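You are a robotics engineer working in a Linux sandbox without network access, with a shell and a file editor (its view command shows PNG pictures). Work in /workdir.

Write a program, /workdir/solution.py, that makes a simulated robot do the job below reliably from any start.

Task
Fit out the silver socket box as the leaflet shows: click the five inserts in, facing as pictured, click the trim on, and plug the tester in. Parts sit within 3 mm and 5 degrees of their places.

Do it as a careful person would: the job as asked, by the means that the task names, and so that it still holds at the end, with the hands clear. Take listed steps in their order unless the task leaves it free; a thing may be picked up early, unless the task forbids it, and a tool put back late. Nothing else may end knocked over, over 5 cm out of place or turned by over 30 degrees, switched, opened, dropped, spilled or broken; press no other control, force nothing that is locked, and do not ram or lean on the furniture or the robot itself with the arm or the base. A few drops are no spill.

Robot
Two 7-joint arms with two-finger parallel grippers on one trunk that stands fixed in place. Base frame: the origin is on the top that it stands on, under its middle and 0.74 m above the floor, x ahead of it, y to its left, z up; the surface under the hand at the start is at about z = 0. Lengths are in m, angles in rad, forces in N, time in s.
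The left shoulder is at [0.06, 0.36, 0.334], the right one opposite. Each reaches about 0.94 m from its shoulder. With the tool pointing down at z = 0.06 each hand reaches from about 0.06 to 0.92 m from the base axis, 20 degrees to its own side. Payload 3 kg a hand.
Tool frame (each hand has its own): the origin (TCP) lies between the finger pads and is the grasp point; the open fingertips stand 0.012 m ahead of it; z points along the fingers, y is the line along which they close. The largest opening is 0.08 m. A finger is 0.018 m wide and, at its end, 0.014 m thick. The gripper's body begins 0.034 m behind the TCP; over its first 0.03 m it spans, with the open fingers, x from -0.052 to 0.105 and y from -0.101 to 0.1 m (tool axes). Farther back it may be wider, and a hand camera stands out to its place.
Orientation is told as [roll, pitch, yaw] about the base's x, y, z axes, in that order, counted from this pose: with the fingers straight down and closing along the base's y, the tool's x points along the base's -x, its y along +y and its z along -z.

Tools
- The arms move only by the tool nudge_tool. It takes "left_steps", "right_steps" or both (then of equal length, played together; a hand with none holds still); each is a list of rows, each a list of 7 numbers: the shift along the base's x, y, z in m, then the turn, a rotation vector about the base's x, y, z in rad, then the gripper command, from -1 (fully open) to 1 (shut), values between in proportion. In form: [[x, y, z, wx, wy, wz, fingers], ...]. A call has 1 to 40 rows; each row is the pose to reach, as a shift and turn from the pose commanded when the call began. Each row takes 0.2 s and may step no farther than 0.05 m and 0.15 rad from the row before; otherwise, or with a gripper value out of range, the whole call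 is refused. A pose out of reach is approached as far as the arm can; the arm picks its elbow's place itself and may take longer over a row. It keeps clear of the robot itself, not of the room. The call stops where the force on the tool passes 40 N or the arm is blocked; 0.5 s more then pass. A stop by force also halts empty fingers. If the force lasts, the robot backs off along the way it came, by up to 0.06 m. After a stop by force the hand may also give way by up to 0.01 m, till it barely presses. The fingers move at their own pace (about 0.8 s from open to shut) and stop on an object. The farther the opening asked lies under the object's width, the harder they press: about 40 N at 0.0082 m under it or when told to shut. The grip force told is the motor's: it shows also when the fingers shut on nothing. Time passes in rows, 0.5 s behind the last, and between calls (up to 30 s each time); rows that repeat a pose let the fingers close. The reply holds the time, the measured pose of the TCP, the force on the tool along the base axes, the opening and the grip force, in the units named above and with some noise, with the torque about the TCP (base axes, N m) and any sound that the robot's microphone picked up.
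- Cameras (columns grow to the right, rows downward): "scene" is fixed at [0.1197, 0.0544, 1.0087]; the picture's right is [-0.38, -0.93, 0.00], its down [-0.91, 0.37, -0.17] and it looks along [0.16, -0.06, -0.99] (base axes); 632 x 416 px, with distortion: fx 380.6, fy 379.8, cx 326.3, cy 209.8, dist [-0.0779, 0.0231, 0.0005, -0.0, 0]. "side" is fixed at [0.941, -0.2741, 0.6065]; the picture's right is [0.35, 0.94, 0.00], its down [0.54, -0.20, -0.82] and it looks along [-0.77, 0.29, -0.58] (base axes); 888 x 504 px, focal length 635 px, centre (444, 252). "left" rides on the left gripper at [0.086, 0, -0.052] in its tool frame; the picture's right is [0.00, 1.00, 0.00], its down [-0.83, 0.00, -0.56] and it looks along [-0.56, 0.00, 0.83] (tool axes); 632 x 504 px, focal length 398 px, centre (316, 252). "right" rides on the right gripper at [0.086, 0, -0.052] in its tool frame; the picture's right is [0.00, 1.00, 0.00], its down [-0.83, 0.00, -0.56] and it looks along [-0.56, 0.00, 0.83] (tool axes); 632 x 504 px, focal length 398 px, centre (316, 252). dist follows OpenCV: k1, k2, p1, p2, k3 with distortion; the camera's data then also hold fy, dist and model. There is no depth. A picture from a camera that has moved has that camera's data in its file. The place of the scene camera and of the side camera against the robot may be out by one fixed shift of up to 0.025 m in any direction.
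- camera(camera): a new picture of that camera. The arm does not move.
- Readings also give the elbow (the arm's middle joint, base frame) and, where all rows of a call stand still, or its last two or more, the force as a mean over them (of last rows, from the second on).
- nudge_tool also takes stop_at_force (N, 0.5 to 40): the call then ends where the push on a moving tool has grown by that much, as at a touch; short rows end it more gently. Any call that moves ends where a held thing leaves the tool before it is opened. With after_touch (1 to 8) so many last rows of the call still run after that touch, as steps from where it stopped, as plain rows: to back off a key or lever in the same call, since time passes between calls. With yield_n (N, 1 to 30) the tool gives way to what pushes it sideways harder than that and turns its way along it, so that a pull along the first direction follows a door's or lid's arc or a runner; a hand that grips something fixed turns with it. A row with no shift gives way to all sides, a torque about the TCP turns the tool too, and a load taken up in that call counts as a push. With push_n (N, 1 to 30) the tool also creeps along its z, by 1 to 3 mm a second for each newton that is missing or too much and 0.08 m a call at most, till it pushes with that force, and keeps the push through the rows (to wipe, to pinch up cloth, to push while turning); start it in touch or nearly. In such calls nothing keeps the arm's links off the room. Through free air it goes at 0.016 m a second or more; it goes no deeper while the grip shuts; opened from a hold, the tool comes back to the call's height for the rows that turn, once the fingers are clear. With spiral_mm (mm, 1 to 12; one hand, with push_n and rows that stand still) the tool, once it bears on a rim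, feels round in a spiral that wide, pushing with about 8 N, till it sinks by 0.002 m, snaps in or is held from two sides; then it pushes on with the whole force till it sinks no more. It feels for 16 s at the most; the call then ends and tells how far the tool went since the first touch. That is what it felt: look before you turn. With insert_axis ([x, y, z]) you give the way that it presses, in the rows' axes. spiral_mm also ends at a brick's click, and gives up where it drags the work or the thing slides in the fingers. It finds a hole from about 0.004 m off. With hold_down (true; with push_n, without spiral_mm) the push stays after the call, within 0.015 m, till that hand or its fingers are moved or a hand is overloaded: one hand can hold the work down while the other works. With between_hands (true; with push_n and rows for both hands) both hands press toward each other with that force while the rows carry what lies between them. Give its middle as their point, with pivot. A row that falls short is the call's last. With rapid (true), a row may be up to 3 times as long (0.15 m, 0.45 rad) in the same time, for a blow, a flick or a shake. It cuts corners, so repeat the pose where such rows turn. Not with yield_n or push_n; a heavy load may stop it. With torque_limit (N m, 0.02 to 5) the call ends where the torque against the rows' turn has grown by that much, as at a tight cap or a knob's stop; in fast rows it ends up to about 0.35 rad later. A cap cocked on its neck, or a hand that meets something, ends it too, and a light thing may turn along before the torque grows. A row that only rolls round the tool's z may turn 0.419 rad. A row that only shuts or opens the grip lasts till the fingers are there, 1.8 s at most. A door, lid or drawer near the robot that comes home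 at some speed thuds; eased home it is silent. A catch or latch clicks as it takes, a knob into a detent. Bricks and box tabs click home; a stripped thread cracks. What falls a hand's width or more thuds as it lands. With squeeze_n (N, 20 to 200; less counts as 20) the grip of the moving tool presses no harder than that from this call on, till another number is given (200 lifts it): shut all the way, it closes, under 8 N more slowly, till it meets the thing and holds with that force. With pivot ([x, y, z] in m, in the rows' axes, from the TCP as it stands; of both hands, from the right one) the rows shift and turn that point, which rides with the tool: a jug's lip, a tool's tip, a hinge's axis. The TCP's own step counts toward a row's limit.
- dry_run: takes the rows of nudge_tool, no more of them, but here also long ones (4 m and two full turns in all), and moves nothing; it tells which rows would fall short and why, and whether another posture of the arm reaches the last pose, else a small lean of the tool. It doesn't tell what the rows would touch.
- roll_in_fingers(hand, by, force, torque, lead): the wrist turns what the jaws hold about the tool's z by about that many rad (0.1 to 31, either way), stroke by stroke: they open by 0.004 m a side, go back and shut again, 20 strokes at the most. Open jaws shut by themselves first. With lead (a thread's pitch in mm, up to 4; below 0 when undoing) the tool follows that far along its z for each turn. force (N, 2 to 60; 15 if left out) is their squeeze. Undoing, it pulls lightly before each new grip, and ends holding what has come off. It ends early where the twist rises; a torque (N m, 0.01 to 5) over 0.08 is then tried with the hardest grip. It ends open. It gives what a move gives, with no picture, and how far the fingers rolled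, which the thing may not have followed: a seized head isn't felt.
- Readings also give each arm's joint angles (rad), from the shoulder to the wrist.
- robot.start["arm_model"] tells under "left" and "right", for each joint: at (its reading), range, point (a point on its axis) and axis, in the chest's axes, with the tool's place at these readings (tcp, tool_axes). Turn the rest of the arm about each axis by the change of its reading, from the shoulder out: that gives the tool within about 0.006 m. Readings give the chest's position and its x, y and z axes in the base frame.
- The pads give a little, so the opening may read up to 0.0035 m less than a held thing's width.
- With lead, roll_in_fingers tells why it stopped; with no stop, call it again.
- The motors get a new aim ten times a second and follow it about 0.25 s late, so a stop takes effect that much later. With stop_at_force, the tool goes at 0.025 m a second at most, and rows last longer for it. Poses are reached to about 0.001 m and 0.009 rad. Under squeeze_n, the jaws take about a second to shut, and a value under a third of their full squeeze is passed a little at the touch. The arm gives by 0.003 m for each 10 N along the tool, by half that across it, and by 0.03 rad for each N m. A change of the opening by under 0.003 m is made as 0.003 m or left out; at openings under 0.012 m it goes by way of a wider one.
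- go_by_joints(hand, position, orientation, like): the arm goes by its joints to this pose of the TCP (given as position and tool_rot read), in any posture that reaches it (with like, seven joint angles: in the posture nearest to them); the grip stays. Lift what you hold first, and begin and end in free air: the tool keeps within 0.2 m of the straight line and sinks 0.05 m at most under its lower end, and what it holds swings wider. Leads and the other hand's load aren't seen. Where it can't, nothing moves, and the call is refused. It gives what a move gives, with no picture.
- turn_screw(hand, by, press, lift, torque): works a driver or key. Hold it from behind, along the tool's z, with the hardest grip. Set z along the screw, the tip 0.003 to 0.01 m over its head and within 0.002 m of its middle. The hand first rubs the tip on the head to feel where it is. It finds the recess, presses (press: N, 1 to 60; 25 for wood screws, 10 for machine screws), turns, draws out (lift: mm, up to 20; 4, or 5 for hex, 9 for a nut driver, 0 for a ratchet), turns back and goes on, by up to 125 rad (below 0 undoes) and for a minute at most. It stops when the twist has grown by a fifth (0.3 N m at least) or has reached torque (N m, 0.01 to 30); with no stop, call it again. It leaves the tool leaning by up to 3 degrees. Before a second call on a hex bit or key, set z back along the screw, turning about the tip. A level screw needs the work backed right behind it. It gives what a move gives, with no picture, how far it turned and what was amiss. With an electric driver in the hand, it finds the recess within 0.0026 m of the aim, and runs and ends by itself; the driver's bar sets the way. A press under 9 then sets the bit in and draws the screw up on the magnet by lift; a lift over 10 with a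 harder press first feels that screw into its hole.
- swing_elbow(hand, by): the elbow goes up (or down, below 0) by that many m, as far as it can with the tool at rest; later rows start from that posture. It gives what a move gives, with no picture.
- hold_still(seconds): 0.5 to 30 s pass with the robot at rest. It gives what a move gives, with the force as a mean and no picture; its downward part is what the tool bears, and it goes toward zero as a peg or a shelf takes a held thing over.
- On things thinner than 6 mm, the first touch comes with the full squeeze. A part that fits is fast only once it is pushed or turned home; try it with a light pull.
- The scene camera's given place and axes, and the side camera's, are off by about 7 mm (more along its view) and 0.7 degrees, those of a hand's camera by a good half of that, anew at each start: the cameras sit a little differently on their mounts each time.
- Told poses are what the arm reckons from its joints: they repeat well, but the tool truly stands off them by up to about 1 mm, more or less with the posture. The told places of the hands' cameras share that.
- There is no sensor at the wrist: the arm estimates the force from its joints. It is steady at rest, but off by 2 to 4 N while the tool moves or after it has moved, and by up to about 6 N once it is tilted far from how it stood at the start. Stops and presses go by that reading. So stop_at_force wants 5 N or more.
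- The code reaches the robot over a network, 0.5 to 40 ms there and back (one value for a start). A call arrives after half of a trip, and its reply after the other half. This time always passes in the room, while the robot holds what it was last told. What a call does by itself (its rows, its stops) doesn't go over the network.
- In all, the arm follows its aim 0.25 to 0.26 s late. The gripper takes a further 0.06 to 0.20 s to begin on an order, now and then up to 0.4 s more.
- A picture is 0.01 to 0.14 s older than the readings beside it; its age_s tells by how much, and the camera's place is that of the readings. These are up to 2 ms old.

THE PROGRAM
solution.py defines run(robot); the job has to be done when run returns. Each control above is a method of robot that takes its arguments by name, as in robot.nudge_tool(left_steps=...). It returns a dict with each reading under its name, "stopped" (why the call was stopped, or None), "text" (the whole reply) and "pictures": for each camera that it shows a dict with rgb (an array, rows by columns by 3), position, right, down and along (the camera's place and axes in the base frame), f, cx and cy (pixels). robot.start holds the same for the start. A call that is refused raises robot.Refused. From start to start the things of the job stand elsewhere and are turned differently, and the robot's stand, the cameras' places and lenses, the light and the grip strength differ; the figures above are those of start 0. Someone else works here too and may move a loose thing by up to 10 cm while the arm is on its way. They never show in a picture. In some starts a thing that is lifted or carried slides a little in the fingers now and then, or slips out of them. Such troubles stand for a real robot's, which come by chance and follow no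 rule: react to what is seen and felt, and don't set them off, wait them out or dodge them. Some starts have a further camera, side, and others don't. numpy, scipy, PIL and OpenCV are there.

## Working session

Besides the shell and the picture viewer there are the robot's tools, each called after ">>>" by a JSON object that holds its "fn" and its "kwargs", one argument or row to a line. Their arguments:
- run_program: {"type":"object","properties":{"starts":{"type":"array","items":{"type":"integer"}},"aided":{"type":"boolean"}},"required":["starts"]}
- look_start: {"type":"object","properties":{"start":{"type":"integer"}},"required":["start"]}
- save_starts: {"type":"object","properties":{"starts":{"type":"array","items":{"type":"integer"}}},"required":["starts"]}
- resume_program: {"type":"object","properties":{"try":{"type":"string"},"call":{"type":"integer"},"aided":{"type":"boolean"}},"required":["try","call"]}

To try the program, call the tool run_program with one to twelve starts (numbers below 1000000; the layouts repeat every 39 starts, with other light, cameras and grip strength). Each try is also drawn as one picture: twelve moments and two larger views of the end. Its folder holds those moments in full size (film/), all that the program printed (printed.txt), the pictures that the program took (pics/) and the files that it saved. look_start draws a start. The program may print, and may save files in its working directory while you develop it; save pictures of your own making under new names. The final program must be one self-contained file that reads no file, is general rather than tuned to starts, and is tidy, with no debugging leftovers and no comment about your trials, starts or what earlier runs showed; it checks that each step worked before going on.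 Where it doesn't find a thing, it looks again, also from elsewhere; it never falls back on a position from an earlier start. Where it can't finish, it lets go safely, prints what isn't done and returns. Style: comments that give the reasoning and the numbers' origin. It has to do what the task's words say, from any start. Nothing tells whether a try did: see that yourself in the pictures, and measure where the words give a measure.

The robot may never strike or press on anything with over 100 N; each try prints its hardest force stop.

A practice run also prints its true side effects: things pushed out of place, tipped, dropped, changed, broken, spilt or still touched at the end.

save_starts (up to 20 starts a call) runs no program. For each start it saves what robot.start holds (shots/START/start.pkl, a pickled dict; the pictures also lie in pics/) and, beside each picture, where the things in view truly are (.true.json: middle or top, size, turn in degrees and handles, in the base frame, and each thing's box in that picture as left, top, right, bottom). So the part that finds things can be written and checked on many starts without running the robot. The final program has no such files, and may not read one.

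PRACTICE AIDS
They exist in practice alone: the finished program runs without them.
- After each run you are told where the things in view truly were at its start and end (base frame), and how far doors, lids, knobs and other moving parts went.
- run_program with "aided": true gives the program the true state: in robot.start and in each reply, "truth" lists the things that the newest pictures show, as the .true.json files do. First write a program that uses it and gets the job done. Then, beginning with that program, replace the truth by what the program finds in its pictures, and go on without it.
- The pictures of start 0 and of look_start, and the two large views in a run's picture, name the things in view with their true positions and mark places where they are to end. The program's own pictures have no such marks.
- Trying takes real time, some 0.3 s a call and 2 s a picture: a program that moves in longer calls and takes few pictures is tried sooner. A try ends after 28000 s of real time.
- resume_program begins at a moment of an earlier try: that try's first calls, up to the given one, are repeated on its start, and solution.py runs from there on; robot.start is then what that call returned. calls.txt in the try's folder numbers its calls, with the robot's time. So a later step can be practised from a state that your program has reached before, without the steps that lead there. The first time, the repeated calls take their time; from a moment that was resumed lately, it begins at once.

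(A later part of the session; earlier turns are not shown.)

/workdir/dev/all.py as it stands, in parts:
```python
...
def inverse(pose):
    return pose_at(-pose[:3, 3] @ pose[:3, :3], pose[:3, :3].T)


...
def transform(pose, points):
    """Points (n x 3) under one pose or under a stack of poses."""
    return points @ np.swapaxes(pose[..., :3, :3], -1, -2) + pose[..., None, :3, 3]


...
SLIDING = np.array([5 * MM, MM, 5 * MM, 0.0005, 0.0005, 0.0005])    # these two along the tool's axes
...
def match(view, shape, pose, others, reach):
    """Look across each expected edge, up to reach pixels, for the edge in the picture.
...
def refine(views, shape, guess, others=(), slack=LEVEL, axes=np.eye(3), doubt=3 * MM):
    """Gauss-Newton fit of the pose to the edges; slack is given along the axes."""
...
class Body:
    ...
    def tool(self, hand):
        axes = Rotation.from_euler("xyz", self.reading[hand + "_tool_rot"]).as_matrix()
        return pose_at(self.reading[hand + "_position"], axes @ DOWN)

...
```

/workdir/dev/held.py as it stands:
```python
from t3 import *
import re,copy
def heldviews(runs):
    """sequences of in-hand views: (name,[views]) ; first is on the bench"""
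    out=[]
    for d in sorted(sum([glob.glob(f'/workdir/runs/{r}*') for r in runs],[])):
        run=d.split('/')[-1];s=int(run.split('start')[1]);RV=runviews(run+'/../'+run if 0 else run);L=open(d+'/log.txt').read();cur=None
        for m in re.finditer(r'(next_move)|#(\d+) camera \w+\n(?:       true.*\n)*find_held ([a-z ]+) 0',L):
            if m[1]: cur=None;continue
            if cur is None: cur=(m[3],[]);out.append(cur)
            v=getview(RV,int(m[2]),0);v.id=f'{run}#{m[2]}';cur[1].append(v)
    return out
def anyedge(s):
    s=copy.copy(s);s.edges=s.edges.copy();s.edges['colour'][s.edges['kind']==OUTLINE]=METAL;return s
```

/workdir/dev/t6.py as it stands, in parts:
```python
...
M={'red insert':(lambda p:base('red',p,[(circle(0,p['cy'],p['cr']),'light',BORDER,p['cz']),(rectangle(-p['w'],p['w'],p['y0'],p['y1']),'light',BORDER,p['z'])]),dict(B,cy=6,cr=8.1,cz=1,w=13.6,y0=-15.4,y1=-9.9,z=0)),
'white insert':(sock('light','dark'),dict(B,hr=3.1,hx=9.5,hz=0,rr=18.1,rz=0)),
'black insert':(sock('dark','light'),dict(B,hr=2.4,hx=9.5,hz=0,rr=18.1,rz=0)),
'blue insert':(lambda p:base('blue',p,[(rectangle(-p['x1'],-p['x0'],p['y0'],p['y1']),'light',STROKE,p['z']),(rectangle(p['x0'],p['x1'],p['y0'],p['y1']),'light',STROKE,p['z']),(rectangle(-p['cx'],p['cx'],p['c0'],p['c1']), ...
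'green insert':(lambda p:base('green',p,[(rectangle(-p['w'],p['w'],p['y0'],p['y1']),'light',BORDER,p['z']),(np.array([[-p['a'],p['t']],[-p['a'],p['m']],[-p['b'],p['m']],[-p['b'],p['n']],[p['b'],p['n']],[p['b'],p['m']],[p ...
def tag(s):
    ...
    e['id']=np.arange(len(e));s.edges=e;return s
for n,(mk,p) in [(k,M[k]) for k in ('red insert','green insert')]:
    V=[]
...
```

```bash
cd /workdir/dev && cat > t7.py <<'E'
src=open('t6.py').read();exec(src[:src.index('for n,(mk,p)')])
np.set_printoptions(precision=1,suppress=True,linewidth=220)
n='green insert'
for y1 in (17.3,18.3):
  s=M[n][0]({**M[n][1],'y1':y1,'z':.25})
  for m,vs in [h for h in H if h[0]==n]:
    v=vs[0];P=refine([v],s,v.bench.poses[n],(),SLIDING,v.tool[:3,:3]).pose;m=match(v,s,P,(),3);e=transform(inverse(P),m.edges['point'])*1000;k=np.abs(e[:,1]-y1)<.01
    print(y1,v.id,m.miss[k],m.trust[k])
E
python t7.py
```

```text
17.3 017_start1#252 [-0.3 -0.2 -0.2 -0.2 -0.1 -0.  -0.  -0.   0.   0.1  0.1  0.1] [1. 1. 1. 1. 1. 1. 1. 1. 1. 1. 1. 1.]
17.3 019_start11#181 [-1.5 -1.5 -1.6 -1.7 -1.6 -1.6 -1.6 -1.9 -2.1 -2.2 -2.1 -1.6] [1. 1. 1. 1. 1. 1. 1. 1. 1. 1. 1. 1.]
17.3 019_start11#201 [0.8 0.5 0.8 0.8 0.7 0.5 0.7 0.5 0.8 0.4 0.4 0.3] [1. 1. 1. 1. 1. 1. 1. 1. 1. 1. 1. 1.]
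17.3 019_start14#194 [-2.1 -2.3 -2.1 -2.2 -2.  -2.2 -2.  -2.  -2.  -1.9 -2.  -1.9] [1. 1. 1. 1. 1. 1. 1. 1. 1. 1. 1. 1.]
17.3 019_start7#177 [-2.8 -2.8 -2.8 -2.8 -2.9 -2.9 -2.9 -2.9 -2.9 -2.9 -2.9 -2.9] [1. 1. 1. 1. 1. 1. 1. 1. 1. 1. 1. 1.]
18.3 017_start1#252 [-3.2 -3.1 -3.1 -3.1 -3.  -3.  -3.  -2.9 -2.9 -2.9 -2.8 -2.8] [1. 1. 1. 1. 1. 1. 1. 1. 1. 1. 1. 1.]
18.3 019_start11#181 [ 3.4 -0.4  3.2 -4.  -1.2 -2.1  0.1  0.3 -1.5 -1.6 -1.8  1.2] [0. 0. 0. 0. 0. 0. 0. 0. 0. 0. 0. 0.]
18.3 019_start11#201 [-0.  -0.2 -0.2 -0.1 -0.2 -0.4 -0.2 -0.4 -0.1 -0.5 -0.5 -0.6] [1. 1. 1. 1. 1. 1. 1. 1. 1. 1. 1. 1.]
18.3 019_start14#194 [ 0.9 -1.5  1.4 -2.5  0.4 -0.4  2.2 -0.1 -0.3 -0.4  2.5  2.4] [0.1 0.1 0.1 0.  0.  0.  0.  0.2 0.  0.1 0.1 0.3]
18.3 019_start7#177 [-2.7  1.3 -0.3 -2.3 -1.2 -0.9  0.5  2.1  1.1 -0.3  0.6  1.2] [0.  0.  0.2 0.  0.  0.  0.  0.  0.  0.  0.  0. ]
```

```bash
cd /workdir; ls; ls dev dev/parts; wc -l dev/parts/*; cat dev/build.sh; cat dev/parts/a_head*; cat dev/parts/b_shapes*
```

```text
__pycache__
dev
pics
runs
shots
solution.py
start0
v
dev:
all.py
base0.py
build.sh
cal0.pkl
common.py
ctx.sh
debug.py
dims.py
ed.py
exp1.py
exp2.py
exp_head.py
exp_tilt.py
held.py
kin0.py
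lg.sh
lib.py
mkres.py
mont.py
o1.txt
o2.txt
parts
res.py
sn1.py
survey_prog.py
t1.py
t2.py
t3.py
t4.py
t5.py
t6.py
t7.py

dev/parts:
a_head.py
b_shapes.py
c_vision.py
d_arm.py
e_plan.py
f_body.py
g_job.py
  121 dev/parts/a_head.py
  214 dev/parts/b_shapes.py
  435 dev/parts/c_vision.py
  126 dev/parts/d_arm.py
  386 dev/parts/e_plan.py
   99 dev/parts/f_body.py
  395 dev/parts/g_job.py
 1776 total
#!/bin/sh
cd /workdir/dev
if [ "$1" = final ]; then cat parts/*.py > ../solution.py; else cat parts/*.py debug.py $1 > ../solution.py; fi
python -m py_compile ../solution.py && wc -l ../solution.py; date
"""Fit out the socket box: five inserts, the trim frame, then the tester.

Every thing is known by its shape and is found by fitting that shape to the edges in the hand
cameras' pictures. A planner picks hand, grip and path against a model of the arms and of what
was seen. Each step is checked by sight and touch and is repeated where it did not take.

Poses are 4 x 4 matrices in the base frame; lengths are in m unless they are multiplied by MM.
"""
import itertools
from collections import namedtuple

import cv2
import numpy as np
from scipy.spatial.transform import Rotation

MM = 0.001
DEG = np.pi / 180
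X, Y, Z = np.eye(3)
HANDS = ("left", "right")
SIDE = {"left": 1, "right": -1}
# The tool's axes at roll = pitch = yaw = 0, and the hand camera's place and view in them.
DOWN = np.diag([-1.0, 1.0, -1.0])
CAMERA_AT = np.array([0.086, 0, -0.052])
CAMERA_ALONG = np.array([-0.5625, 0, 0.8268])


# ---------------------------------------------------------------------------------- geometry

def turn(vector):
    return Rotation.from_rotvec(vector).as_matrix()


def turn_vector(matrix):
    return Rotation.from_matrix(matrix).as_rotvec()


def unit(v):
    return v / np.maximum(np.linalg.norm(v, axis=-1, keepdims=True), 1e-12)


def pose_at(position=(0, 0, 0), axes=np.eye(3)):
    pose = np.eye(4)
    pose[:3, :3], pose[:3, 3] = axes, position
    return pose


def inverse(pose):
    return pose_at(-pose[:3, 3] @ pose[:3, :3], pose[:3, :3].T)


def shifted(pose, shift):
    return pose_at(pose[:3, 3] + shift, pose[:3, :3])


def backed(tool, distance):
    """The tool pose drawn back along its fingers."""
    return shifted(tool, -distance * tool[:3, 2])


def transform(pose, points):
    """Points (n x 3) under one pose or under a stack of poses."""
    return points @ np.swapaxes(pose[..., :3, :3], -1, -2) + pose[..., None, :3, 3]


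def offset(start, end):
    """Shift and rotation vector, in base axes, that take one pose to another."""
    return np.r_[end[:3, 3] - start[:3, 3], turn_vector(end[:3, :3] @ start[:3, :3].T)]


def stepped(pose, step):
    return pose_at(pose[:3, 3] + step[:3], turn(step[3:]) @ pose[:3, :3])


def near(a, b, distance, angle):
    step = offset(a, b)
    return np.linalg.norm(step[:3]) <= distance and np.linalg.norm(step[3:]) <= angle


def line(start, step, count):
    """Evenly spaced poses from just after start to start + step."""
    steps = np.outer(np.arange(1, count + 1) / count, step)
    poses = np.tile(start, (count, 1, 1))
    poses[:, :3, :3] = turn(steps[:, 3:]) @ start[:3, :3]
    poses[:, :3, 3] += steps[:, :3]
    return poses


def grid(*axes):
    return np.array(list(itertools.product(*axes)), float)


class Solids:
    """A set of cuboids, each given as (pose, low corner, high corner)."""

    def __init__(self, cuboids):
        self.cuboids = list(cuboids)
        self.axes = np.array([p[:3, :3] for p, _, _ in self.cuboids]).reshape(-1, 3, 3)
        self.middle = np.array([p[:3, 3] @ p[:3, :3] + np.add(lo, hi) / 2
                                for p, lo, hi in self.cuboids]).reshape(-1, 1, 3)
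        self.half = np.array([np.subtract(hi, lo) / 2
                              for _, lo, hi in self.cuboids]).reshape(-1, 1, 3)

    def distance(self, points):
        """Signed distance from each point to the nearest cuboid."""
        flat = points.reshape(-1, 3).T
        nearest = np.full(flat.shape[1], np.inf)
        for axes, middle, half in zip(self.axes, self.middle, self.half):
            beyond = np.abs(axes.T @ flat - middle.T) - half.T
            outside = np.sqrt((np.maximum(beyond, 0) ** 2).sum(0))
            nearest = np.minimum(nearest, outside + np.minimum(beyond.max(0), 0))
        return nearest.reshape(points.shape[:-1])

    def hide(self, points, eye):
        """Which points have a cuboid between them and the eye (the slab test)."""
        start = points @ self.axes - self.middle
        way = (eye - points) @ self.axes + 1e-12
        a, b = (-self.half - start) / way, (self.half - start) / way
        enter, leave = np.minimum(a, b).max(-1), np.maximum(a, b).min(-1)
        return ((enter < leave) & (leave > 0) & (enter < 1)).any(0)


# ------------------------------------------------------------------------------------ shapes
# Sizes are the parts' own, in mm. Each part's axes are those of the leaflet's view from above:
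# x to the right, y away from the reader, z up.

# For each colour, the mix of red, green and blue that drops where an area of that colour ends.
# The mixes for hues add up to nothing, so shadows on the grey bench leave no edge in them.
CHANNELS = {"light": (0.33, 0.33, 0.33), "dark": (-0.33, -0.33, -0.33), "red": (1, -0.5, -0.5),
            "green": (-0.7, 1, -0.3), "blue": (-0.7, -0.3, 1), "yellow": (0.6, 0.4, -1),
            "wood": (0.8, 0.2, -1), "metal": (0.33, 0.33, 0.33)}
COLOURS = list(CHANNELS)
MIXES = np.array(list(CHANNELS.values()), np.float32)
METAL = COLOURS.index("metal")      # mirrors its surroundings: its edges may rise or drop
# Hue and its tolerance (degrees), and the saturation from which on the colour is certain.
HUES = {"red": (0, 18, 0.4), "green": (140, 35, 0.35), "blue": (222, 20, 0.5),
        "yellow": (43, 12, 0.66), "wood": (32, 12, 0.3)}

# An OUTLINE shows only where the surface turns away from the camera; a BORDER parts two colours
# on one face; a STROKE is a thin printed line.
OUTLINE, BORDER, STROKE = range(3)
EDGE = np.dtype([("point", float, 3), ("along", float, 3), ("face", float, 3),
                 ("other", float, 3), ("radius", float), ("colour", int), ("kind", int),
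                 ("detail", bool)])
PATCH = np.dtype([("point", float, 3), ("face", float, 3), ("colour", int)])


def rectangle(x0, x1, y0, y1):
    return np.array([[x0, y0], [x1, y0], [x1, y1], [x0, y1]], float)


def circle(x, y, radius):
    count = int(np.clip(2 * radius, 8, 24))
    angles = np.arange(count) * 2 * np.pi / count
    return [x, y] + radius / np.cos(np.pi / count) * np.c_[np.cos(angles), np.sin(angles)]


class Shape:
    """A thing as cuboids (its bulk) and as sample points of its edges and colours (its look)."""

    def __init__(self, colour, spacing=4, ups=(Z,), twofold=True):
        self.colour, self.spacing = colour, spacing
        self.ups = ups                  # the own axes that can point up when it lies at rest
        self.twofold = twofold          # it is the same after half a turn about its z
        self.cuboids = []
        self.edges, self.patches = np.zeros(0, EDGE), np.zeros(0, PATCH)

    def edge(self, a, b, face, other, colour, kind=OUTLINE, radius=0.0, detail=False):
        a, b = np.array(a, float), np.array(b, float)
        count = max(1, int(np.linalg.norm(b - a) / self.spacing))
        self.edges = np.append(self.edges, np.array(
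            [((a + (b - a) * k / (count + 1)) * MM, unit(b - a), face, other, radius * MM,
              COLOURS.index(colour), kind, detail) for k in range(1, count + 1)], EDGE))

    def paint(self, points, face, colour):
        self.patches = np.append(self.patches, np.array(
            [(p * MM, face, COLOURS.index(colour)) for p in points], PATCH))

    def bulk(self, low, high):
        self.cuboids.append((np.multiply(low, MM), np.multiply(high, MM)))

    def walls(self, corners, bottom, top, colour, radius=0.0):
        """The outline of an upright prism; corners run anticlockwise, or clockwise for a hole."""
        normals = unit(np.cross(np.c_[np.roll(corners, -1, 0) - corners, np.zeros(4)], Z))
        for k, (a, b) in enumerate(zip(corners, np.roll(corners, -1, 0))):
            self.edge([*a, top], [*b, top], Z, normals[k], colour, radius=radius)
            self.edge([*a, bottom], [*b, bottom], -Z, normals[k], colour, radius=radius)
            if np.cross(normals[k - 1], normals[k])[2] > 0:
                self.edge([*a, bottom], [*a, top], normals[k - 1], normals[k], colour,
                          radius=radius)

    def block(self, low, high, colour, radius=0.0):
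        self.bulk(low, high)
        a, b = np.add(low, radius), np.subtract(high, radius)
        self.walls(rectangle(a[0], b[0], a[1], b[1]), a[2], b[2], colour, radius)
        counts = np.maximum(1, np.subtract(high, low) // 8).astype(int)
        spans = [lo + (hi - lo) * (np.arange(n) + 0.5) / n for lo, hi, n in zip(low, high, counts)]
        for axis in range(3):
            for sign, level in ((-1, low[axis]), (1, high[axis])):
                points = grid(*spans[:axis], [level], *spans[axis + 1:])
                self.paint(points, sign * np.eye(3)[axis], colour)

    def mark(self, corners, level, colour, kind=BORDER, proud=0.0):
        """Something printed on, or cut into, the top face."""
        level += proud
        for a, b in zip(corners, np.roll(corners, -1, 0)):
            outward = unit(np.cross([*(b - a), 0], Z))
            self.edge([*a, level], [*b, level], Z, outward, colour, kind, detail=True)
        if kind == BORDER:
            covered = [p["face"][2] > 0 and cv2.pointPolygonTest(
                corners.astype(np.float32), tuple(p["point"][:2] / MM), True) > -1
                for p in self.patches]
            self.patches = self.patches[~np.array(covered, bool)]

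    def placed(self, pose, grow=0.0):
        return [(pose, low - grow, high + grow) for low, high in self.cuboids]

    def corners(self):
        return np.vstack([grid(*zip(low, high)) for low, high in self.cuboids])

    def resting(self, place, axes, floor=0.0):
        """The pose with these axes whose lowest corner is on the floor."""
        return pose_at([*place[:2], floor - (self.corners() @ axes[2]).min()], axes)


def insert_shape(colour, marks, twofold=False):
    shape = Shape(colour, ups=(Z, X, -X, Y, -Y, -Z), twofold=twofold)
    shape.block((-22.5, -22.5, 11), (22.5, 22.5, 19), colour, radius=0.8)
    shape.block((-20.25, -20.25, -19), (20.25, 20.25, 11), "dark", radius=0.8)
    for corners, *look in marks:
        shape.mark(corners, 19, *look)
    return shape


def tester_shape():
    shape = Shape("yellow", ups=(Y, X, -Z))
    shape.block((-19.8, -17.8, -17.8), (19.8, 17.8, 17.55), "yellow", radius=4)
    for x in (-9.5, 9.5):
        shape.bulk((x - 2, -2, -37.5), (x + 2, 2, -17.5))
        for side, front in itertools.product((X, -X), (Y, -Y)):
            shape.edge((x, 0, -38), (x, 0, -17.5), side, front, "metal", radius=2, detail=True)
        # Where the tips end tells best how the tester leans, so they count threefold.
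        for side in (X, -X, Y, -Y) * 3:
            tip, along = np.array([x, 0, -35.5]), np.cross(side, Z)
            shape.edge(tip - along, tip + along, -Z, side, "metal", radius=2, detail=True)
    for x in (-9, 0, 9):
        shape.mark(circle(x, 0, 3), 17.5, "dark")
    return shape


PITCH = 52          # from bay to bay
BAYS = PITCH * np.arange(-2, 3)


def trim_shape():
    shape = Shape("dark", spacing=8)
    shape.walls(rectangle(-136, 136, -29, 29), -4, 4, "dark")
    for x in BAYS:
        shape.walls(rectangle(x - 23.2, x + 23.2, -23.2, 23.2)[::-1], -4, 4, "dark")
    for y in (-26.1, 26.1):
        shape.bulk((-136, y - 2.9, -4), (136, y + 2.9, 4))
        shape.paint(grid(np.linspace(-130, 130, 16), [y], [4]), Z, "dark")
    for x0, x1 in zip(np.r_[-136, BAYS + 23.2], np.r_[BAYS - 23.2, 136]):
        shape.bulk((x0, -23.2, -4), (x1, 23.2, 4))
        shape.paint(grid([(x0 + x1) / 2], [-12, 0, 12], [4]), Z, "dark")
    return shape


def box_shape():
    """Its origin is the middle of its top face."""
    shape = Shape("light", spacing=7)
    shape.bulk((-146, -30.5, -42), (146, 30.5, 0))
    shape.bulk((-170, -12, -42), (170, 12, -36))
    for x in BAYS:
        shape.mark(rectangle(x - 20.75, x + 20.75, -20.75, 20.75), 0, "dark")
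    shape.paint(grid(np.linspace(-130, 130, 11), [-25, 25], [0]), Z, "light")
    shape.paint(grid(BAYS, [-8, 0, 8], [0]), Z, "dark")
    return shape


def stand_shape():
    shape = Shape("wood", spacing=5)
    shape.block((-30, -26, -12.5), (30, 26, 12.5), "wood")
    shape.mark(rectangle(-30, 30, -4.5, 4.5), 12.5, "dark")
    return shape


HOLES = [(circle(x, 0, 3.1), "dark") for x in (-9.5, 9.5)]
INSERTS = ("red insert", "white insert", "black insert", "blue insert", "green insert")
SHAPES = {
    "red insert": insert_shape("red", [(circle(0, 6, 8), "light", BORDER, 1),
                                       (rectangle(-13.6, 13.6, -15.4, -9.9), "light")]),
    "white insert": insert_shape("light", HOLES + [(circle(0, 0, 18.1), "dark", STROKE)], True),
    "black insert": insert_shape("dark", HOLES + [(circle(0, 0, 18.1), "light", STROKE)], True),
    "blue insert": insert_shape("blue", [(rectangle(-16.3, -3.7, 4.4, 10.2), "dark"),
                                         (rectangle(3.7, 16.3, 4.4, 10.2), "dark"),
                                         (rectangle(-4.1, 4.1, -10.4, -7.5), "dark")]),
    "green insert": insert_shape("green", [
        (rectangle(-14.1, 14.1, 9.8, 17.3), "light"),
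        (np.array([[-7.1, 2.7], [-7.1, -9], [-3.1, -9], [-3.1, -13.2], [3.1, -13.2],
                   [3.1, -9], [7.1, -9], [7.1, 2.7]]), "dark")]),
    "tester": tester_shape(), "trim": trim_shape(), "box": box_shape(), "stand": stand_shape()}


def faces_shape():
    """The five fitted face plates as one thing, in the box's axes."""
    shape = Shape("light")
    for name, x in zip(INSERTS, BAYS):
        shape.bulk((x - 22.5, -22.5, 0), (x + 22.5, 22.5, 8))
        for key in ("edges", "patches"):
            samples = getattr(SHAPES[name], key).copy()
            samples["point"] += np.multiply((x, 0, -11), MM)
            setattr(shape, key, np.append(getattr(shape, key), samples[samples["point"][:, 2] > 0]))
    return shape


SHAPES["faces"] = faces_shape()
# How far each part goes into or onto its seat, and its points that have to find the way in.
DEPTH = {**dict.fromkeys(INSERTS, 30 * MM), "trim": 8 * MM, "tester": 20 * MM}
LEADING = {**dict.fromkeys(INSERTS, MM * grid((-20, 20), (-20, 20), [-19])),
           "trim": MM * grid((-104, 104), [0], [-4]), "tester": MM * grid((-9.5, 9.5), [0], [-37.5])}
BOX_TOP = 42 * MM
FACE_TOP = BOX_TOP + 8 * MM     # face plates and trim are equally thick and lie on the box
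FACING = turn(-90 * DEG * Z)    # the leaflet's axes for a reader who stands where the robot does

# The leaflet is an A3 board that leans back at 62 degrees. It is located, as an obstacle, by its
# step numbers and drawings: mm to the right of its middle and up from its foot.
LEAN = turn(62 * DEG * X)
INK = MM * np.array(
    [(x, 259, 0) for x in (-190, -110, -53, -30, 50, 106, 130, 187)]
    + [(x, 204, 0) for x in (-157, -77, 82, 163)]
    + [(x, 126, 0) for x in (-190, -132, -110, -29, 29)]
    + [(-157, 66, 0), (4, 69, 0), (61, 77, 0), (86, 73, 0), (111, 68, 0)]
    + [(x, 67, 0) for x in (141, 166, 191)]) @ LEAN.T
```

```bash
cd /workdir; cat dev/parts/c_vision*
```

```text
# ------------------------------------------------------------------------------------- sight

Fit = namedtuple("Fit", "score pose")
NOTHING = Fit(0.0, None)
# How far a fit may leave its first guess: shifts, then turns.
LEVEL = np.array([0.02, 0.02, 0.4 * MM, 0.2 * DEG, 0.2 * DEG, 0.5])
LOOSE = np.array([0.02, 0.02, 0.01, 0.2, 0.2, 0.5])
FIXED = np.array([MM, MM, 0.5 * MM, 0.002, 0.002, 0.004])
SLIDING = np.array([5 * MM, MM, 5 * MM, 0.0005, 0.0005, 0.0005])    # these two along the tool's axes
SWINGING = np.array([5 * MM, MM, 5 * MM, 0.0005, 0.2, 0.0005])


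def ramp(value, zero, one):
    return np.clip((value - zero) / (one - zero), 0, 1)


def best_of(fits):
    return max(fits, key=lambda fit: fit.score, default=NOTHING)


class Camera:
    """What is learnt about a hand camera: its error on its mount, and its colour for the bench."""

    def __init__(self):
        self.mount, self.grey = np.eye(4), None


class View:
    """One picture of a hand camera, with its colours given as shares of the bench's."""

    def __init__(self, picture, camera, tool, gap):
        rgb = picture["rgb"].astype(np.float32)
        if camera.grey is None:
            camera.grey = np.median(rgb.reshape(-1, 3), axis=0)
        self.camera, self.rgb, self.f = camera, rgb / camera.grey, picture["f"]
        # The told centre counts from the corner of the first pixel, an array from its middle.
        self.centre = np.array([picture["cx"], picture["cy"]]) - 0.5
        self.size = np.array(rgb.shape[1::-1])
        axes = np.array([picture["right"], picture["down"], picture["along"]]).T
        self.told = pose_at(picture["position"], turn(turn_vector(axes)))
        self.fingers = [(tool @ pose_at(sign * gap / 2 * Y, np.diag([sign, sign, 1])),
                         np.multiply(low, MM), np.multiply(high, MM)) for sign in (1, -1)
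                        for low, high in (((-10.5, -1, -8), (10.5, 16, 13.5)),
                                          ((-12, 5, -45), (12, 27, -6)))]
        self.likeness = self._likeness(cv2.GaussianBlur(self.rgb, (0, 0), 1))

    @staticmethod
    def _likeness(rgb):
        """For each colour, how well each pixel agrees with it (0 to 1)."""
        hue, saturation, value = cv2.split(cv2.cvtColor(rgb, cv2.COLOR_RGB2HSV))
        maps = {name: ramp(np.abs((hue - middle + 180) % 360 - 180), 1.5 * width, width)
                * ramp(saturation, full - 0.18, full) * ramp(saturation * value, 0.06, 0.14)
                for name, (middle, width, full) in HUES.items()}
        maps["wood"] *= ramp(saturation, 0.68, 0.55)
        maps["light"] = ramp(value, 0.9, 1.25) * ramp(saturation, 0.4, 0.25)
        maps["dark"] = ramp(value, 0.85, 0.6) * ramp(saturation * value, 0.3, 0.18)
        maps["metal"] = np.zeros_like(value)
        return np.array([maps[name] for name in COLOURS], np.float32)

    @property
    def pose(self):
        return self.told @ self.camera.mount

    @property
    def eye(self):
        return self.pose[:3, 3]

    def project(self, points):
        local = (points - self.eye) @ self.pose[:3, :3]
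        return self.centre + self.f * local[..., :2] / np.maximum(local[..., 2:], MM)

    def shows(self, points, cuboids=()):
        pixels = self.project(points)
        inside = ((pixels > 4) & (pixels < self.size - 5)).all(-1)
        return inside & ~Solids([*self.fingers, *cuboids]).hide(points, self.eye)

    @staticmethod
    def sample(image, pixels):
        flat = np.clip(pixels, -9, 9999).astype(np.float32).reshape(len(pixels), -1, 2)
        values = cv2.remap(image, flat, None, cv2.INTER_LINEAR, borderMode=cv2.BORDER_REPLICATE)
        return values.reshape(pixels.shape[:-1] + image.shape[2:])


def edges_of(shape, pose, eye):
    """The edge samples that face the eye, in the base frame; "other" points across the edge."""
    own_eye = transform(inverse(pose), eye[None])[0]
    edges = shape.edges.copy()
    sight = unit(own_eye - edges["point"])
    first, second = (edges["face"] * sight).sum(1), (edges["other"] * sight).sum(1)
    outline = edges["kind"] == OUTLINE
    across = unit(np.cross(edges["along"], sight))
    outward = edges["other"] + outline[:, None] * edges["face"]
    edges["other"] = across * np.sign((across * outward).sum(1, keepdims=True))
    edges["point"] += edges["radius"][:, None] * edges["other"]
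    edges = edges[np.where(outline, first * second < 0, first > 0.15)]
    edges = edges[~Solids(shape.placed(np.eye(4), -1.3 * MM)).hide(edges["point"], own_eye)]
    edges["point"] = transform(pose, edges["point"])
    for key in ("along", "other"):
        edges[key] = edges[key] @ pose[:3, :3].T
    return edges


def patches_of(shape, pose, eye):
    """The colour samples that face the eye, and the share of area that each stands for."""
    own_eye = transform(inverse(pose), eye[None])[0]
    weight = (shape.patches["face"] * unit(own_eye - shape.patches["point"])).sum(1)
    keep = weight > 0.15
    keep[keep] = ~Solids(shape.placed(np.eye(4), -0.3 * MM)).hide(shape.patches["point"][keep],
                                                                  own_eye)
    patches = shape.patches[keep]
    patches["point"] = transform(pose, patches["point"])
    return patches, weight[keep]


Match = namedtuple("Match", "edges gradient miss trust")


def match(view, shape, pose, others, reach):
    """Look across each expected edge, up to reach pixels, for the edge in the picture.

    Gives for each sample the pixels that it moves per metre, how many pixels away the picture's
    edge lies, and how clear that is (0 to 1)."""
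    edges = edges_of(shape, pose, view.eye)
    edges = edges[view.shows(edges["point"], others)]
    if not len(edges):
        return Match(edges, np.zeros((0, 3)), np.zeros(0), np.zeros(0))
    pixels = view.project(edges["point"])
    flow = (view.project(edges["point"][:, None] + 1e-5 * np.eye(3)) - pixels[:, None]) / 1e-5
    along = unit((edges["along"][..., None] * flow).sum(1))
    across = along[:, ::-1] * [1, -1]
    across *= np.sign(((edges["other"][..., None] * flow).sum(1) * across).sum(1, keepdims=True))
    steps = np.arange(-np.ceil(reach) - 3, np.ceil(reach) + 3.1, 0.5)
    strips = (pixels[:, None, None] + steps[:, None, None] * across[:, None, None]
              + np.arange(-1.5, 2)[:, None] * along[:, None, None])
    profile = cv2.GaussianBlur(view.sample(view.rgb, strips).mean(2), (11, 1), 1.4)
    slopes = np.gradient(profile, 0.5, axis=1)
    drop = -(slopes * MIXES[edges["colour"]][:, None]).sum(2)
    response = np.where((edges["kind"] == STROKE)[:, None], np.gradient(drop, 0.5, axis=1),
                        np.where((edges["colour"] == METAL)[:, None],
                                 np.sqrt((slopes ** 2).mean(2)), drop))
    before, here, after = response[:, 4:-6], response[:, 5:-5], response[:, 6:-4]
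    steps = steps[5:-5]
    peaks = np.where((here >= before) & (here > after), np.maximum(here, 0), 0)
    pick = np.arange(len(edges)), (peaks * np.exp(-1.5 * (steps / reach) ** 2)).argmax(1)
    bend = np.minimum(before[pick] - 2 * here[pick] + after[pick], -1e-9)
    miss = steps[pick[1]] + np.clip(0.25 * (before[pick] - after[pick]) / bend, -0.5, 0.5)
    # The cameras' grain makes slopes of up to about 0.01 a pixel.
    return Match(edges, (flow * across[:, None]).sum(2), miss, ramp(peaks[pick], 0.01, 0.035))


def equations(found, centre, reach):
    """Weighted rows that tie a small shift, and turn about the centre, to the edges' misses."""
    weight = np.sqrt(found.trust) / (1 + (found.miss / (0.5 * reach)) ** 2)
    rows = np.c_[found.gradient, np.cross(found.edges["point"] - centre, found.gradient)]
    return rows * weight[:, None], found.miss * weight


def reaches(view, pose, doubt):
    """Ever shorter search widths, in pixels, for a pose that may be out by doubt."""
    first = doubt * view.f / np.linalg.norm(pose[:3, 3] - view.eye)
    return np.r_[np.geomspace(max(first, 3), 2, 5), 2]


def refine(views, shape, guess, others=(), slack=LEVEL, axes=np.eye(3), doubt=3 * MM):
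    """Gauss-Newton fit of the pose to the edges; slack is given along the axes."""
    pose, prior = guess, np.kron(np.eye(2), axes.T) / slack[:, None]
    for widths in zip(*[reaches(view, guess, doubt) for view in views]):
        parts = [equations(match(view, shape, pose, others, reach), pose[:3, 3], reach)
                 for view, reach in zip(views, widths)]
        rows, wanted = map(np.concatenate, zip((prior, prior @ offset(pose, guess)), *parts))
        pose = stepped(pose, np.linalg.solve(rows.T @ rows, rows.T @ wanted))
    return Fit(agreement(views, shape, pose, others), pose)


def colour_agreement(views, shape, pose, others):
    """How well the colours agree (0 to 1), and the largest share of the thing that a view shows."""
    total = count = share = 0.0
    for view in views:
        patches, weight = patches_of(shape, pose, view.eye)
        shown = weight * view.shows(patches["point"], others)
        columns, rows = np.clip(view.project(patches["point"]).round(), 0, view.size - 1).T
        total += shown @ view.likeness[patches["colour"], rows.astype(int), columns.astype(int)]
        count += shown.sum()
        share = max(share, shown.sum() / max(weight.sum(), 1e-9))
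    return total / max(count, 1e-9), share


def agreement(views, shape, pose, others=()):
    """How well outline, details and colours agree with the pictures (0 to 1)."""
    hits, detail = [], []
    for view in views:
        # Shapes and poses are good to about 0.6 mm, edges to about a pixel.
        tolerance = np.hypot(0.9, 0.6 * MM * view.f / np.linalg.norm(pose[:3, 3] - view.eye))
        found = match(view, shape, pose, others, 2 * tolerance)
        hits.append(found.trust * np.exp(-0.5 * (found.miss / tolerance) ** 2))
        detail.append(found.edges["detail"])
    hits, detail = np.concatenate(hits), np.concatenate(detail)
    colours, share = colour_agreement(views, shape, pose, others)
    weight = 1.0 + detail
    return hits @ weight / (weight.sum() + 2) * np.sqrt(colours) * ramp(share, 0.1, 0.4)


def turns_with(ups, step, span=360):
    """Axes for a thing that has one of the ups on top, for every heading."""
    tips = [Rotation.align_vectors([Z], [up])[0].as_matrix() for up in ups]
    return [turn(yaw * DEG * Z) @ tip for tip in tips for yaw in np.arange(0, span, step)]


def search(view, shape, turns, place, radius, cell, others=(), floor=0.0):
    """Slide the shape, in each of the turns, over a plan view about the place; best first."""
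    poses = [shape.resting(place, axes, floor) for axes in turns]
    level = transform(poses[0], shape.corners())[:, 2].max()
    slide = int(radius / cell)
    spread = int((np.linalg.norm(shape.corners(), axis=1).max() + 0.035) / cell)
    span = np.arange(-slide - spread, slide + spread + 1) * cell
    points = grid(place[0] + span, place[1] + span, [level])
    pixels = view.project(points).reshape(len(span), len(span), 2)
    shown = view.shows(points, others).reshape(len(span), len(span))
    plan = view.sample(cv2.GaussianBlur(view.rgb, (0, 0), 0.8), pixels)
    # Sixteen maps a colour for its edges by direction, and one for the colour itself. What is
    # hidden speaks neither for nor against a pose.
    maps = np.zeros((len(COLOURS), 17) + shown.shape, np.float32)
    for colour in {*shape.edges["colour"], *shape.patches["colour"]}:
        slopes = np.array(np.gradient(plan @ MIXES[colour]))
        steepness = np.hypot(*slopes) + 1e-6
        for k in range(16):
            drop = -(np.cos(k * np.pi / 8) * slopes[0] + np.sin(k * np.pi / 8) * slopes[1])
            drop = np.abs(drop) if colour == METAL else drop
            maps[colour, k] = cv2.blur(ramp(drop, 0.02, 0.07) * (drop / steepness) ** 4, (2, 2))
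        maps[colour, 16] = view.sample(view.likeness[colour], pixels)
    maps[..., ~shown] = 0.3
    windows = np.lib.stride_tricks.sliding_window_view(maps, (2 * slide + 1,) * 2, axis=(2, 3))
    eye = view.eye

    def on_plan(points):
        return eye[:2] + (points - eye)[:, :2] * (level - eye[2]) / (points - eye)[:, 2:]

    def cells(points):
        found = np.round((on_plan(points) - place[:2]) / cell).astype(int)
        return tuple(np.clip(found + spread, 0, 2 * spread).T)

    fits = []
    for pose in poses:
        edges, (patches, weight) = edges_of(shape, pose, eye), patches_of(shape, pose, eye)
        if not len(edges) or not len(patches):
            continue
        at = on_plan(edges["point"])
        across = (on_plan(edges["point"] + 1e-4 * edges["along"]) - at)[:, ::-1] * [1, -1]
        outward = on_plan(edges["point"] + 1e-4 * edges["other"]) - at
        across *= np.sign((across * outward).sum(1, keepdims=True))
        way = np.round(np.arctan2(across[:, 1], across[:, 0]) * 8 / np.pi).astype(int) % 16
        total = windows[(edges["colour"], way, *cells(edges["point"]))].mean(0)
        total = total + np.tensordot((weight / weight.sum()).astype(np.float32),
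                                     windows[(patches["colour"], 16, *cells(patches["point"]))], 1)
        best = np.array(np.unravel_index(total.argmax(), total.shape))
        fits.append(Fit(total.max() / 2, shifted(pose, np.r_[(best - slide) * cell, 0])))
    return sorted(fits, key=lambda fit: -fit.score)


def distinct(fits, count):
    kept = []
    for fit in fits:
        if not any(near(fit.pose, other.pose, 0.01, 22 * DEG) for other in kept):
            kept.append(fit)
            if len(kept) == count:
                break
    return kept


def spots(view, colour, others, least, level=0.03):
    """Places on the bench where a part-sized area has more of the colour than its surroundings."""
    xs, ys = np.arange(-0.08, 0.75, 4 * MM), np.arange(-0.72, 0.72, 4 * MM)
    points = grid(xs, ys, [level]).reshape(len(xs), len(ys), 3)
    pixels = view.project(points)
    plan = view.sample(view.likeness[COLOURS.index(colour)], pixels)
    if colour == "light":
        # Under a lamp the bench is as light as a white part is elsewhere, but over a wider area.
        light = view.sample(cv2.blur(view.rgb, (3, 3)), pixels).min(2) + 0.01
        bench = np.maximum(cv2.morphologyEx(light, cv2.MORPH_OPEN, np.ones((19, 19))), 0.6)
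        plan = ramp(light / bench, 1.15, 1.6)
    plan[plan > 0] *= view.shows(points[plan > 0], others)
    plan = cv2.blur(plan, (9, 9)) - 0.6 * cv2.blur(plan, (25, 25))
    places = []
    while plan.max() > least and len(places) < 3:
        i, j = np.unravel_index(plan.argmax(), plan.shape)
        places.append((plan[i, j], points[i, j]))
        plan[max(i - 10, 0):i + 11, max(j - 10, 0):j + 11] = 0
    return places


def settle_facing(views, shape, fit, others, slack):
    """The outlines are nearly the same after quarter turns: let marks and pins decide."""
    upright = np.eye(3)[np.abs(fit.pose[2, :3]).argmax()]
    axis = upright if shape is SHAPES["tester"] else Z
    return best_of([fit] + [refine(views, shape, fit.pose @ pose_at(axes=turn(k * DEG * axis)),
                                   others, slack) for k in (90, 180, 270)])


def find_resting(view, shape, place, others, ups, floor=0.0):
    fits = search(view, shape, turns_with(ups, 10), place, 0.03, 1.5 * MM, others, floor)
    fit = best_of(refine([view], shape, f.pose, others) for f in distinct(fits, 3))
    return settle_facing([view], shape, fit, others, LEVEL) if fit.score > 0.3 else fit


def find_tumbled(view, shape, place, others, floor=0.0):
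    """For a thing that leans on something: any of 60 evenly spread own directions may be up."""
    heights, angles = np.linspace(-1, 1, 60), np.arange(60) * np.pi * (3 - np.sqrt(5))
    ups = np.c_[np.sqrt(1 - heights ** 2)[:, None] * np.c_[np.cos(angles), np.sin(angles)], heights]
    turns = turns_with([*shape.ups, *ups], 15)
    fits = search(view, shape, turns, place, 0.027, 1.8 * MM, others, floor)
    fits = [refine([view], shape, f.pose, others, LOOSE, doubt=5 * MM) for f in distinct(fits, 16)]
    if not fits:
        return NOTHING
    fit = refine([view], shape, best_of(fits).pose, others, LOOSE)
    return settle_facing([view], shape, fit, others, LOOSE)


def find_long(views, shape, turns, others=(), floor=0.0):
    """Search the whole work area for the box or the trim."""
    return best_of(refine([view], shape, fit.pose, others, doubt=6 * MM) for view in views
                   for fit in search(view, shape, turns, (0.33, 0), 0.33, 3 * MM, others, floor)[:3])


def find_leaflet(views):
    """The pose of the middle of the leaflet's foot, by where its print shows as dark blots."""
    blots = []
    for view in views:
        grey = np.log(view.rgb.mean(2) + 0.05)
        paper = cv2.morphologyEx(cv2.blur(grey, (3, 3)), cv2.MORPH_CLOSE, np.ones((35, 35)))
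        ink = ramp(paper - grey, 0.25, 0.6).astype(np.float32)
        blots.append(cv2.GaussianBlur(ink, (0, 0), 5) - cv2.GaussianBlur(ink, (0, 0), 16))

    def best(trials):
        points = INK @ (turn(trials[:, 2:] * Z) @ FACING).swapaxes(1, 2)
        points = (points + trials[:, None] * [1, 1, 0]).swapaxes(0, 1)
        total = count = 0
        for view, blot in zip(views, blots):
            shown = np.array([view.shows(row) for row in points])
            total = total + (view.sample(blot, view.project(points)) * shown).sum(0)
            count = count + shown.sum(0)
        score = total / (count + 10)
        return score.max(), trials[score.argmax()]

    _, trial = best(grid(np.arange(0.38, 0.68, 0.01), np.arange(-0.4, 0.44, 0.01),
                         np.arange(-20, 21, 4) * DEG))
    for step in (3 * MM, MM):
        score, trial = best(trial + grid(*[np.arange(-4, 5)] * 3) * [step, step, 4 * step])
    return Fit(score, pose_at([*trial[:2], 0], turn(trial[2] * Z) @ FACING))


def find_about(view, shape, guess, others=(), slack=LEVEL):
    """Fit a thing whose turn is known, and its place to within 2 cm."""
    floor = transform(guess, shape.corners())[:, 2].min()
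    fits = search(view, shape, [guess[:3, :3]], guess[:3, 3], 0.02, 1.5 * MM, others, floor)
    return refine([view], shape, fits[0].pose if fits else guess, others, slack)


def refit(view, shape, pose, others):
    """Fit a thing anew where it was; it is taken to lie level unless it clearly leans."""
    fit = refine([view], shape, pose, others, LOOSE)
    if shape is not SHAPES["trim"] and shape is not SHAPES["stand"]:
        turned = settle_facing([view], shape, fit, others, LOOSE)
        fit = turned if turned.score > fit.score + 0.03 else fit
    up = fit.pose[:3, :3] @ np.round(fit.pose[2, :3])
    if abs(up[2] - 1) > 1 - np.cos(3 * DEG):
        return fit
    level = pose_at(fit.pose[:3, 3], turn(np.cross(up, Z)) @ fit.pose[:3, :3])
    flat = refine([view], shape, level, others, np.r_[LOOSE[:3], LEVEL[3:]])
    return flat if flat.score > fit.score - 0.05 else fit


def find_held(view, shape, tool, hold):
    """Fit a part between the pads, where it can slide along them and swing about their axis.

    One picture shows a swing poorly, so the part is taken to sit as it did unless a slide fits
    better, and to have swung only if that fits better still."""
    def fit_from(pose, slack, doubt=3 * MM):
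        return refine([view], shape, pose, (), slack, tool[:3, :3], doubt)

    def best(swings, slack):
        slides = 5 * MM * np.arange(-1, 2)
        trials = grid(slides, slides + 3 * MM, swings) if kept.score < 0.75 else np.zeros((0, 3))
        fit = best_of(fit_from(tool @ pose_at((x, 0, z), turn(swing * Y)) @ inverse(hold), slack)
                      for x, z, swing in [(0, 0, 0), *trials])
        return best_of([fit, fit_from(fit.pose, slack, MM)])

    kept = Fit(agreement([view], shape, tool @ inverse(hold)), tool @ inverse(hold))
    fits = [kept, best([0], SLIDING), best((-0.3, -0.1, 0.1, 0.3), SWINGING)]
    return fits[np.argmax([fit.score for fit in fits] - np.array([0, 0.02, 0.07]))]


def find(name, view, others, thorough):
    """Search a picture for a loose thing lying as usual or, if thorough, in any way."""
    shape, solids = SHAPES[name], Solids(others)

    def best_free(fits):
        return best_of(fit for fit in fits if fit.pose is not None and solids.distance(
            transform(fit.pose, shape.patches["point"])).mean() > 2 * MM)

    if name == "trim":
        floors = (12 * MM, 0, 0.03, FACE_TOP) if thorough else (12 * MM,)
        fits = [find_long([view], shape, turns_with([Z], 2, 180), others, z) for z in floors]
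        return best_free(refit(view, shape, fit.pose, others) for fit in fits if fit.score)
    places = [place for _, place in spots(view, shape.colour, others, 0.35)]
    fit = best_free(find_resting(view, shape, place, others, shape.ups[:1]) for place in places)
    if fit.score > 0.7 or not thorough or name == "stand":
        return fit
    places = [place for colour, least in ((shape.colour, 0.08), ("dark", 0.35))
              for _, place in spots(view, colour, others, least)]
    return best_free([fit] + [find_tumbled(view, shape, place, others) for place in places])


def calibrate(views, box):
    """Fit the box's pose and the camera's error on its mount to views from several sides.

    The mount's error turns with the hand while the box stays, which tells the two apart."""
    camera, shape, guess = views[0].camera, SHAPES["box"], box
    # A hand camera is out by about 4 mm and 0.4 degrees; the box is screwed flat to the bench.
    prior = np.diag(1 / np.r_[0.02, 0.02, 0.02 * MM, 0.02 * DEG, 0.02 * DEG, 0.1,
                              [4 * MM] * 3, [0.4 * DEG] * 3])
    seen = [find_about(view, shape, box, slack=LOOSE).pose for view in views]
    for reach in (3, 4, 3, 2, 2):
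        parts = [(prior, prior @ np.r_[offset(box, guess), offset(camera.mount, np.eye(4))])]
        for view, pose in zip(views, seen):
            found = match(view, shape, pose, (), reach)
            rows, wanted = equations(found, pose[:3, 3], reach)
            own = equations(found, view.eye, reach)[0] @ np.kron(np.eye(2), view.told[:3, :3])
            parts.append((np.c_[rows, -own], wanted + rows @ offset(box, pose)))
        rows, wanted = map(np.concatenate, zip(*parts))
        step = np.linalg.solve(rows.T @ rows, rows.T @ wanted)
        box, camera.mount = stepped(box, step[:6]), stepped(camera.mount, step[6:])
        seen = [box] * len(views)
    return Fit(agreement(views, shape, box), box)
```

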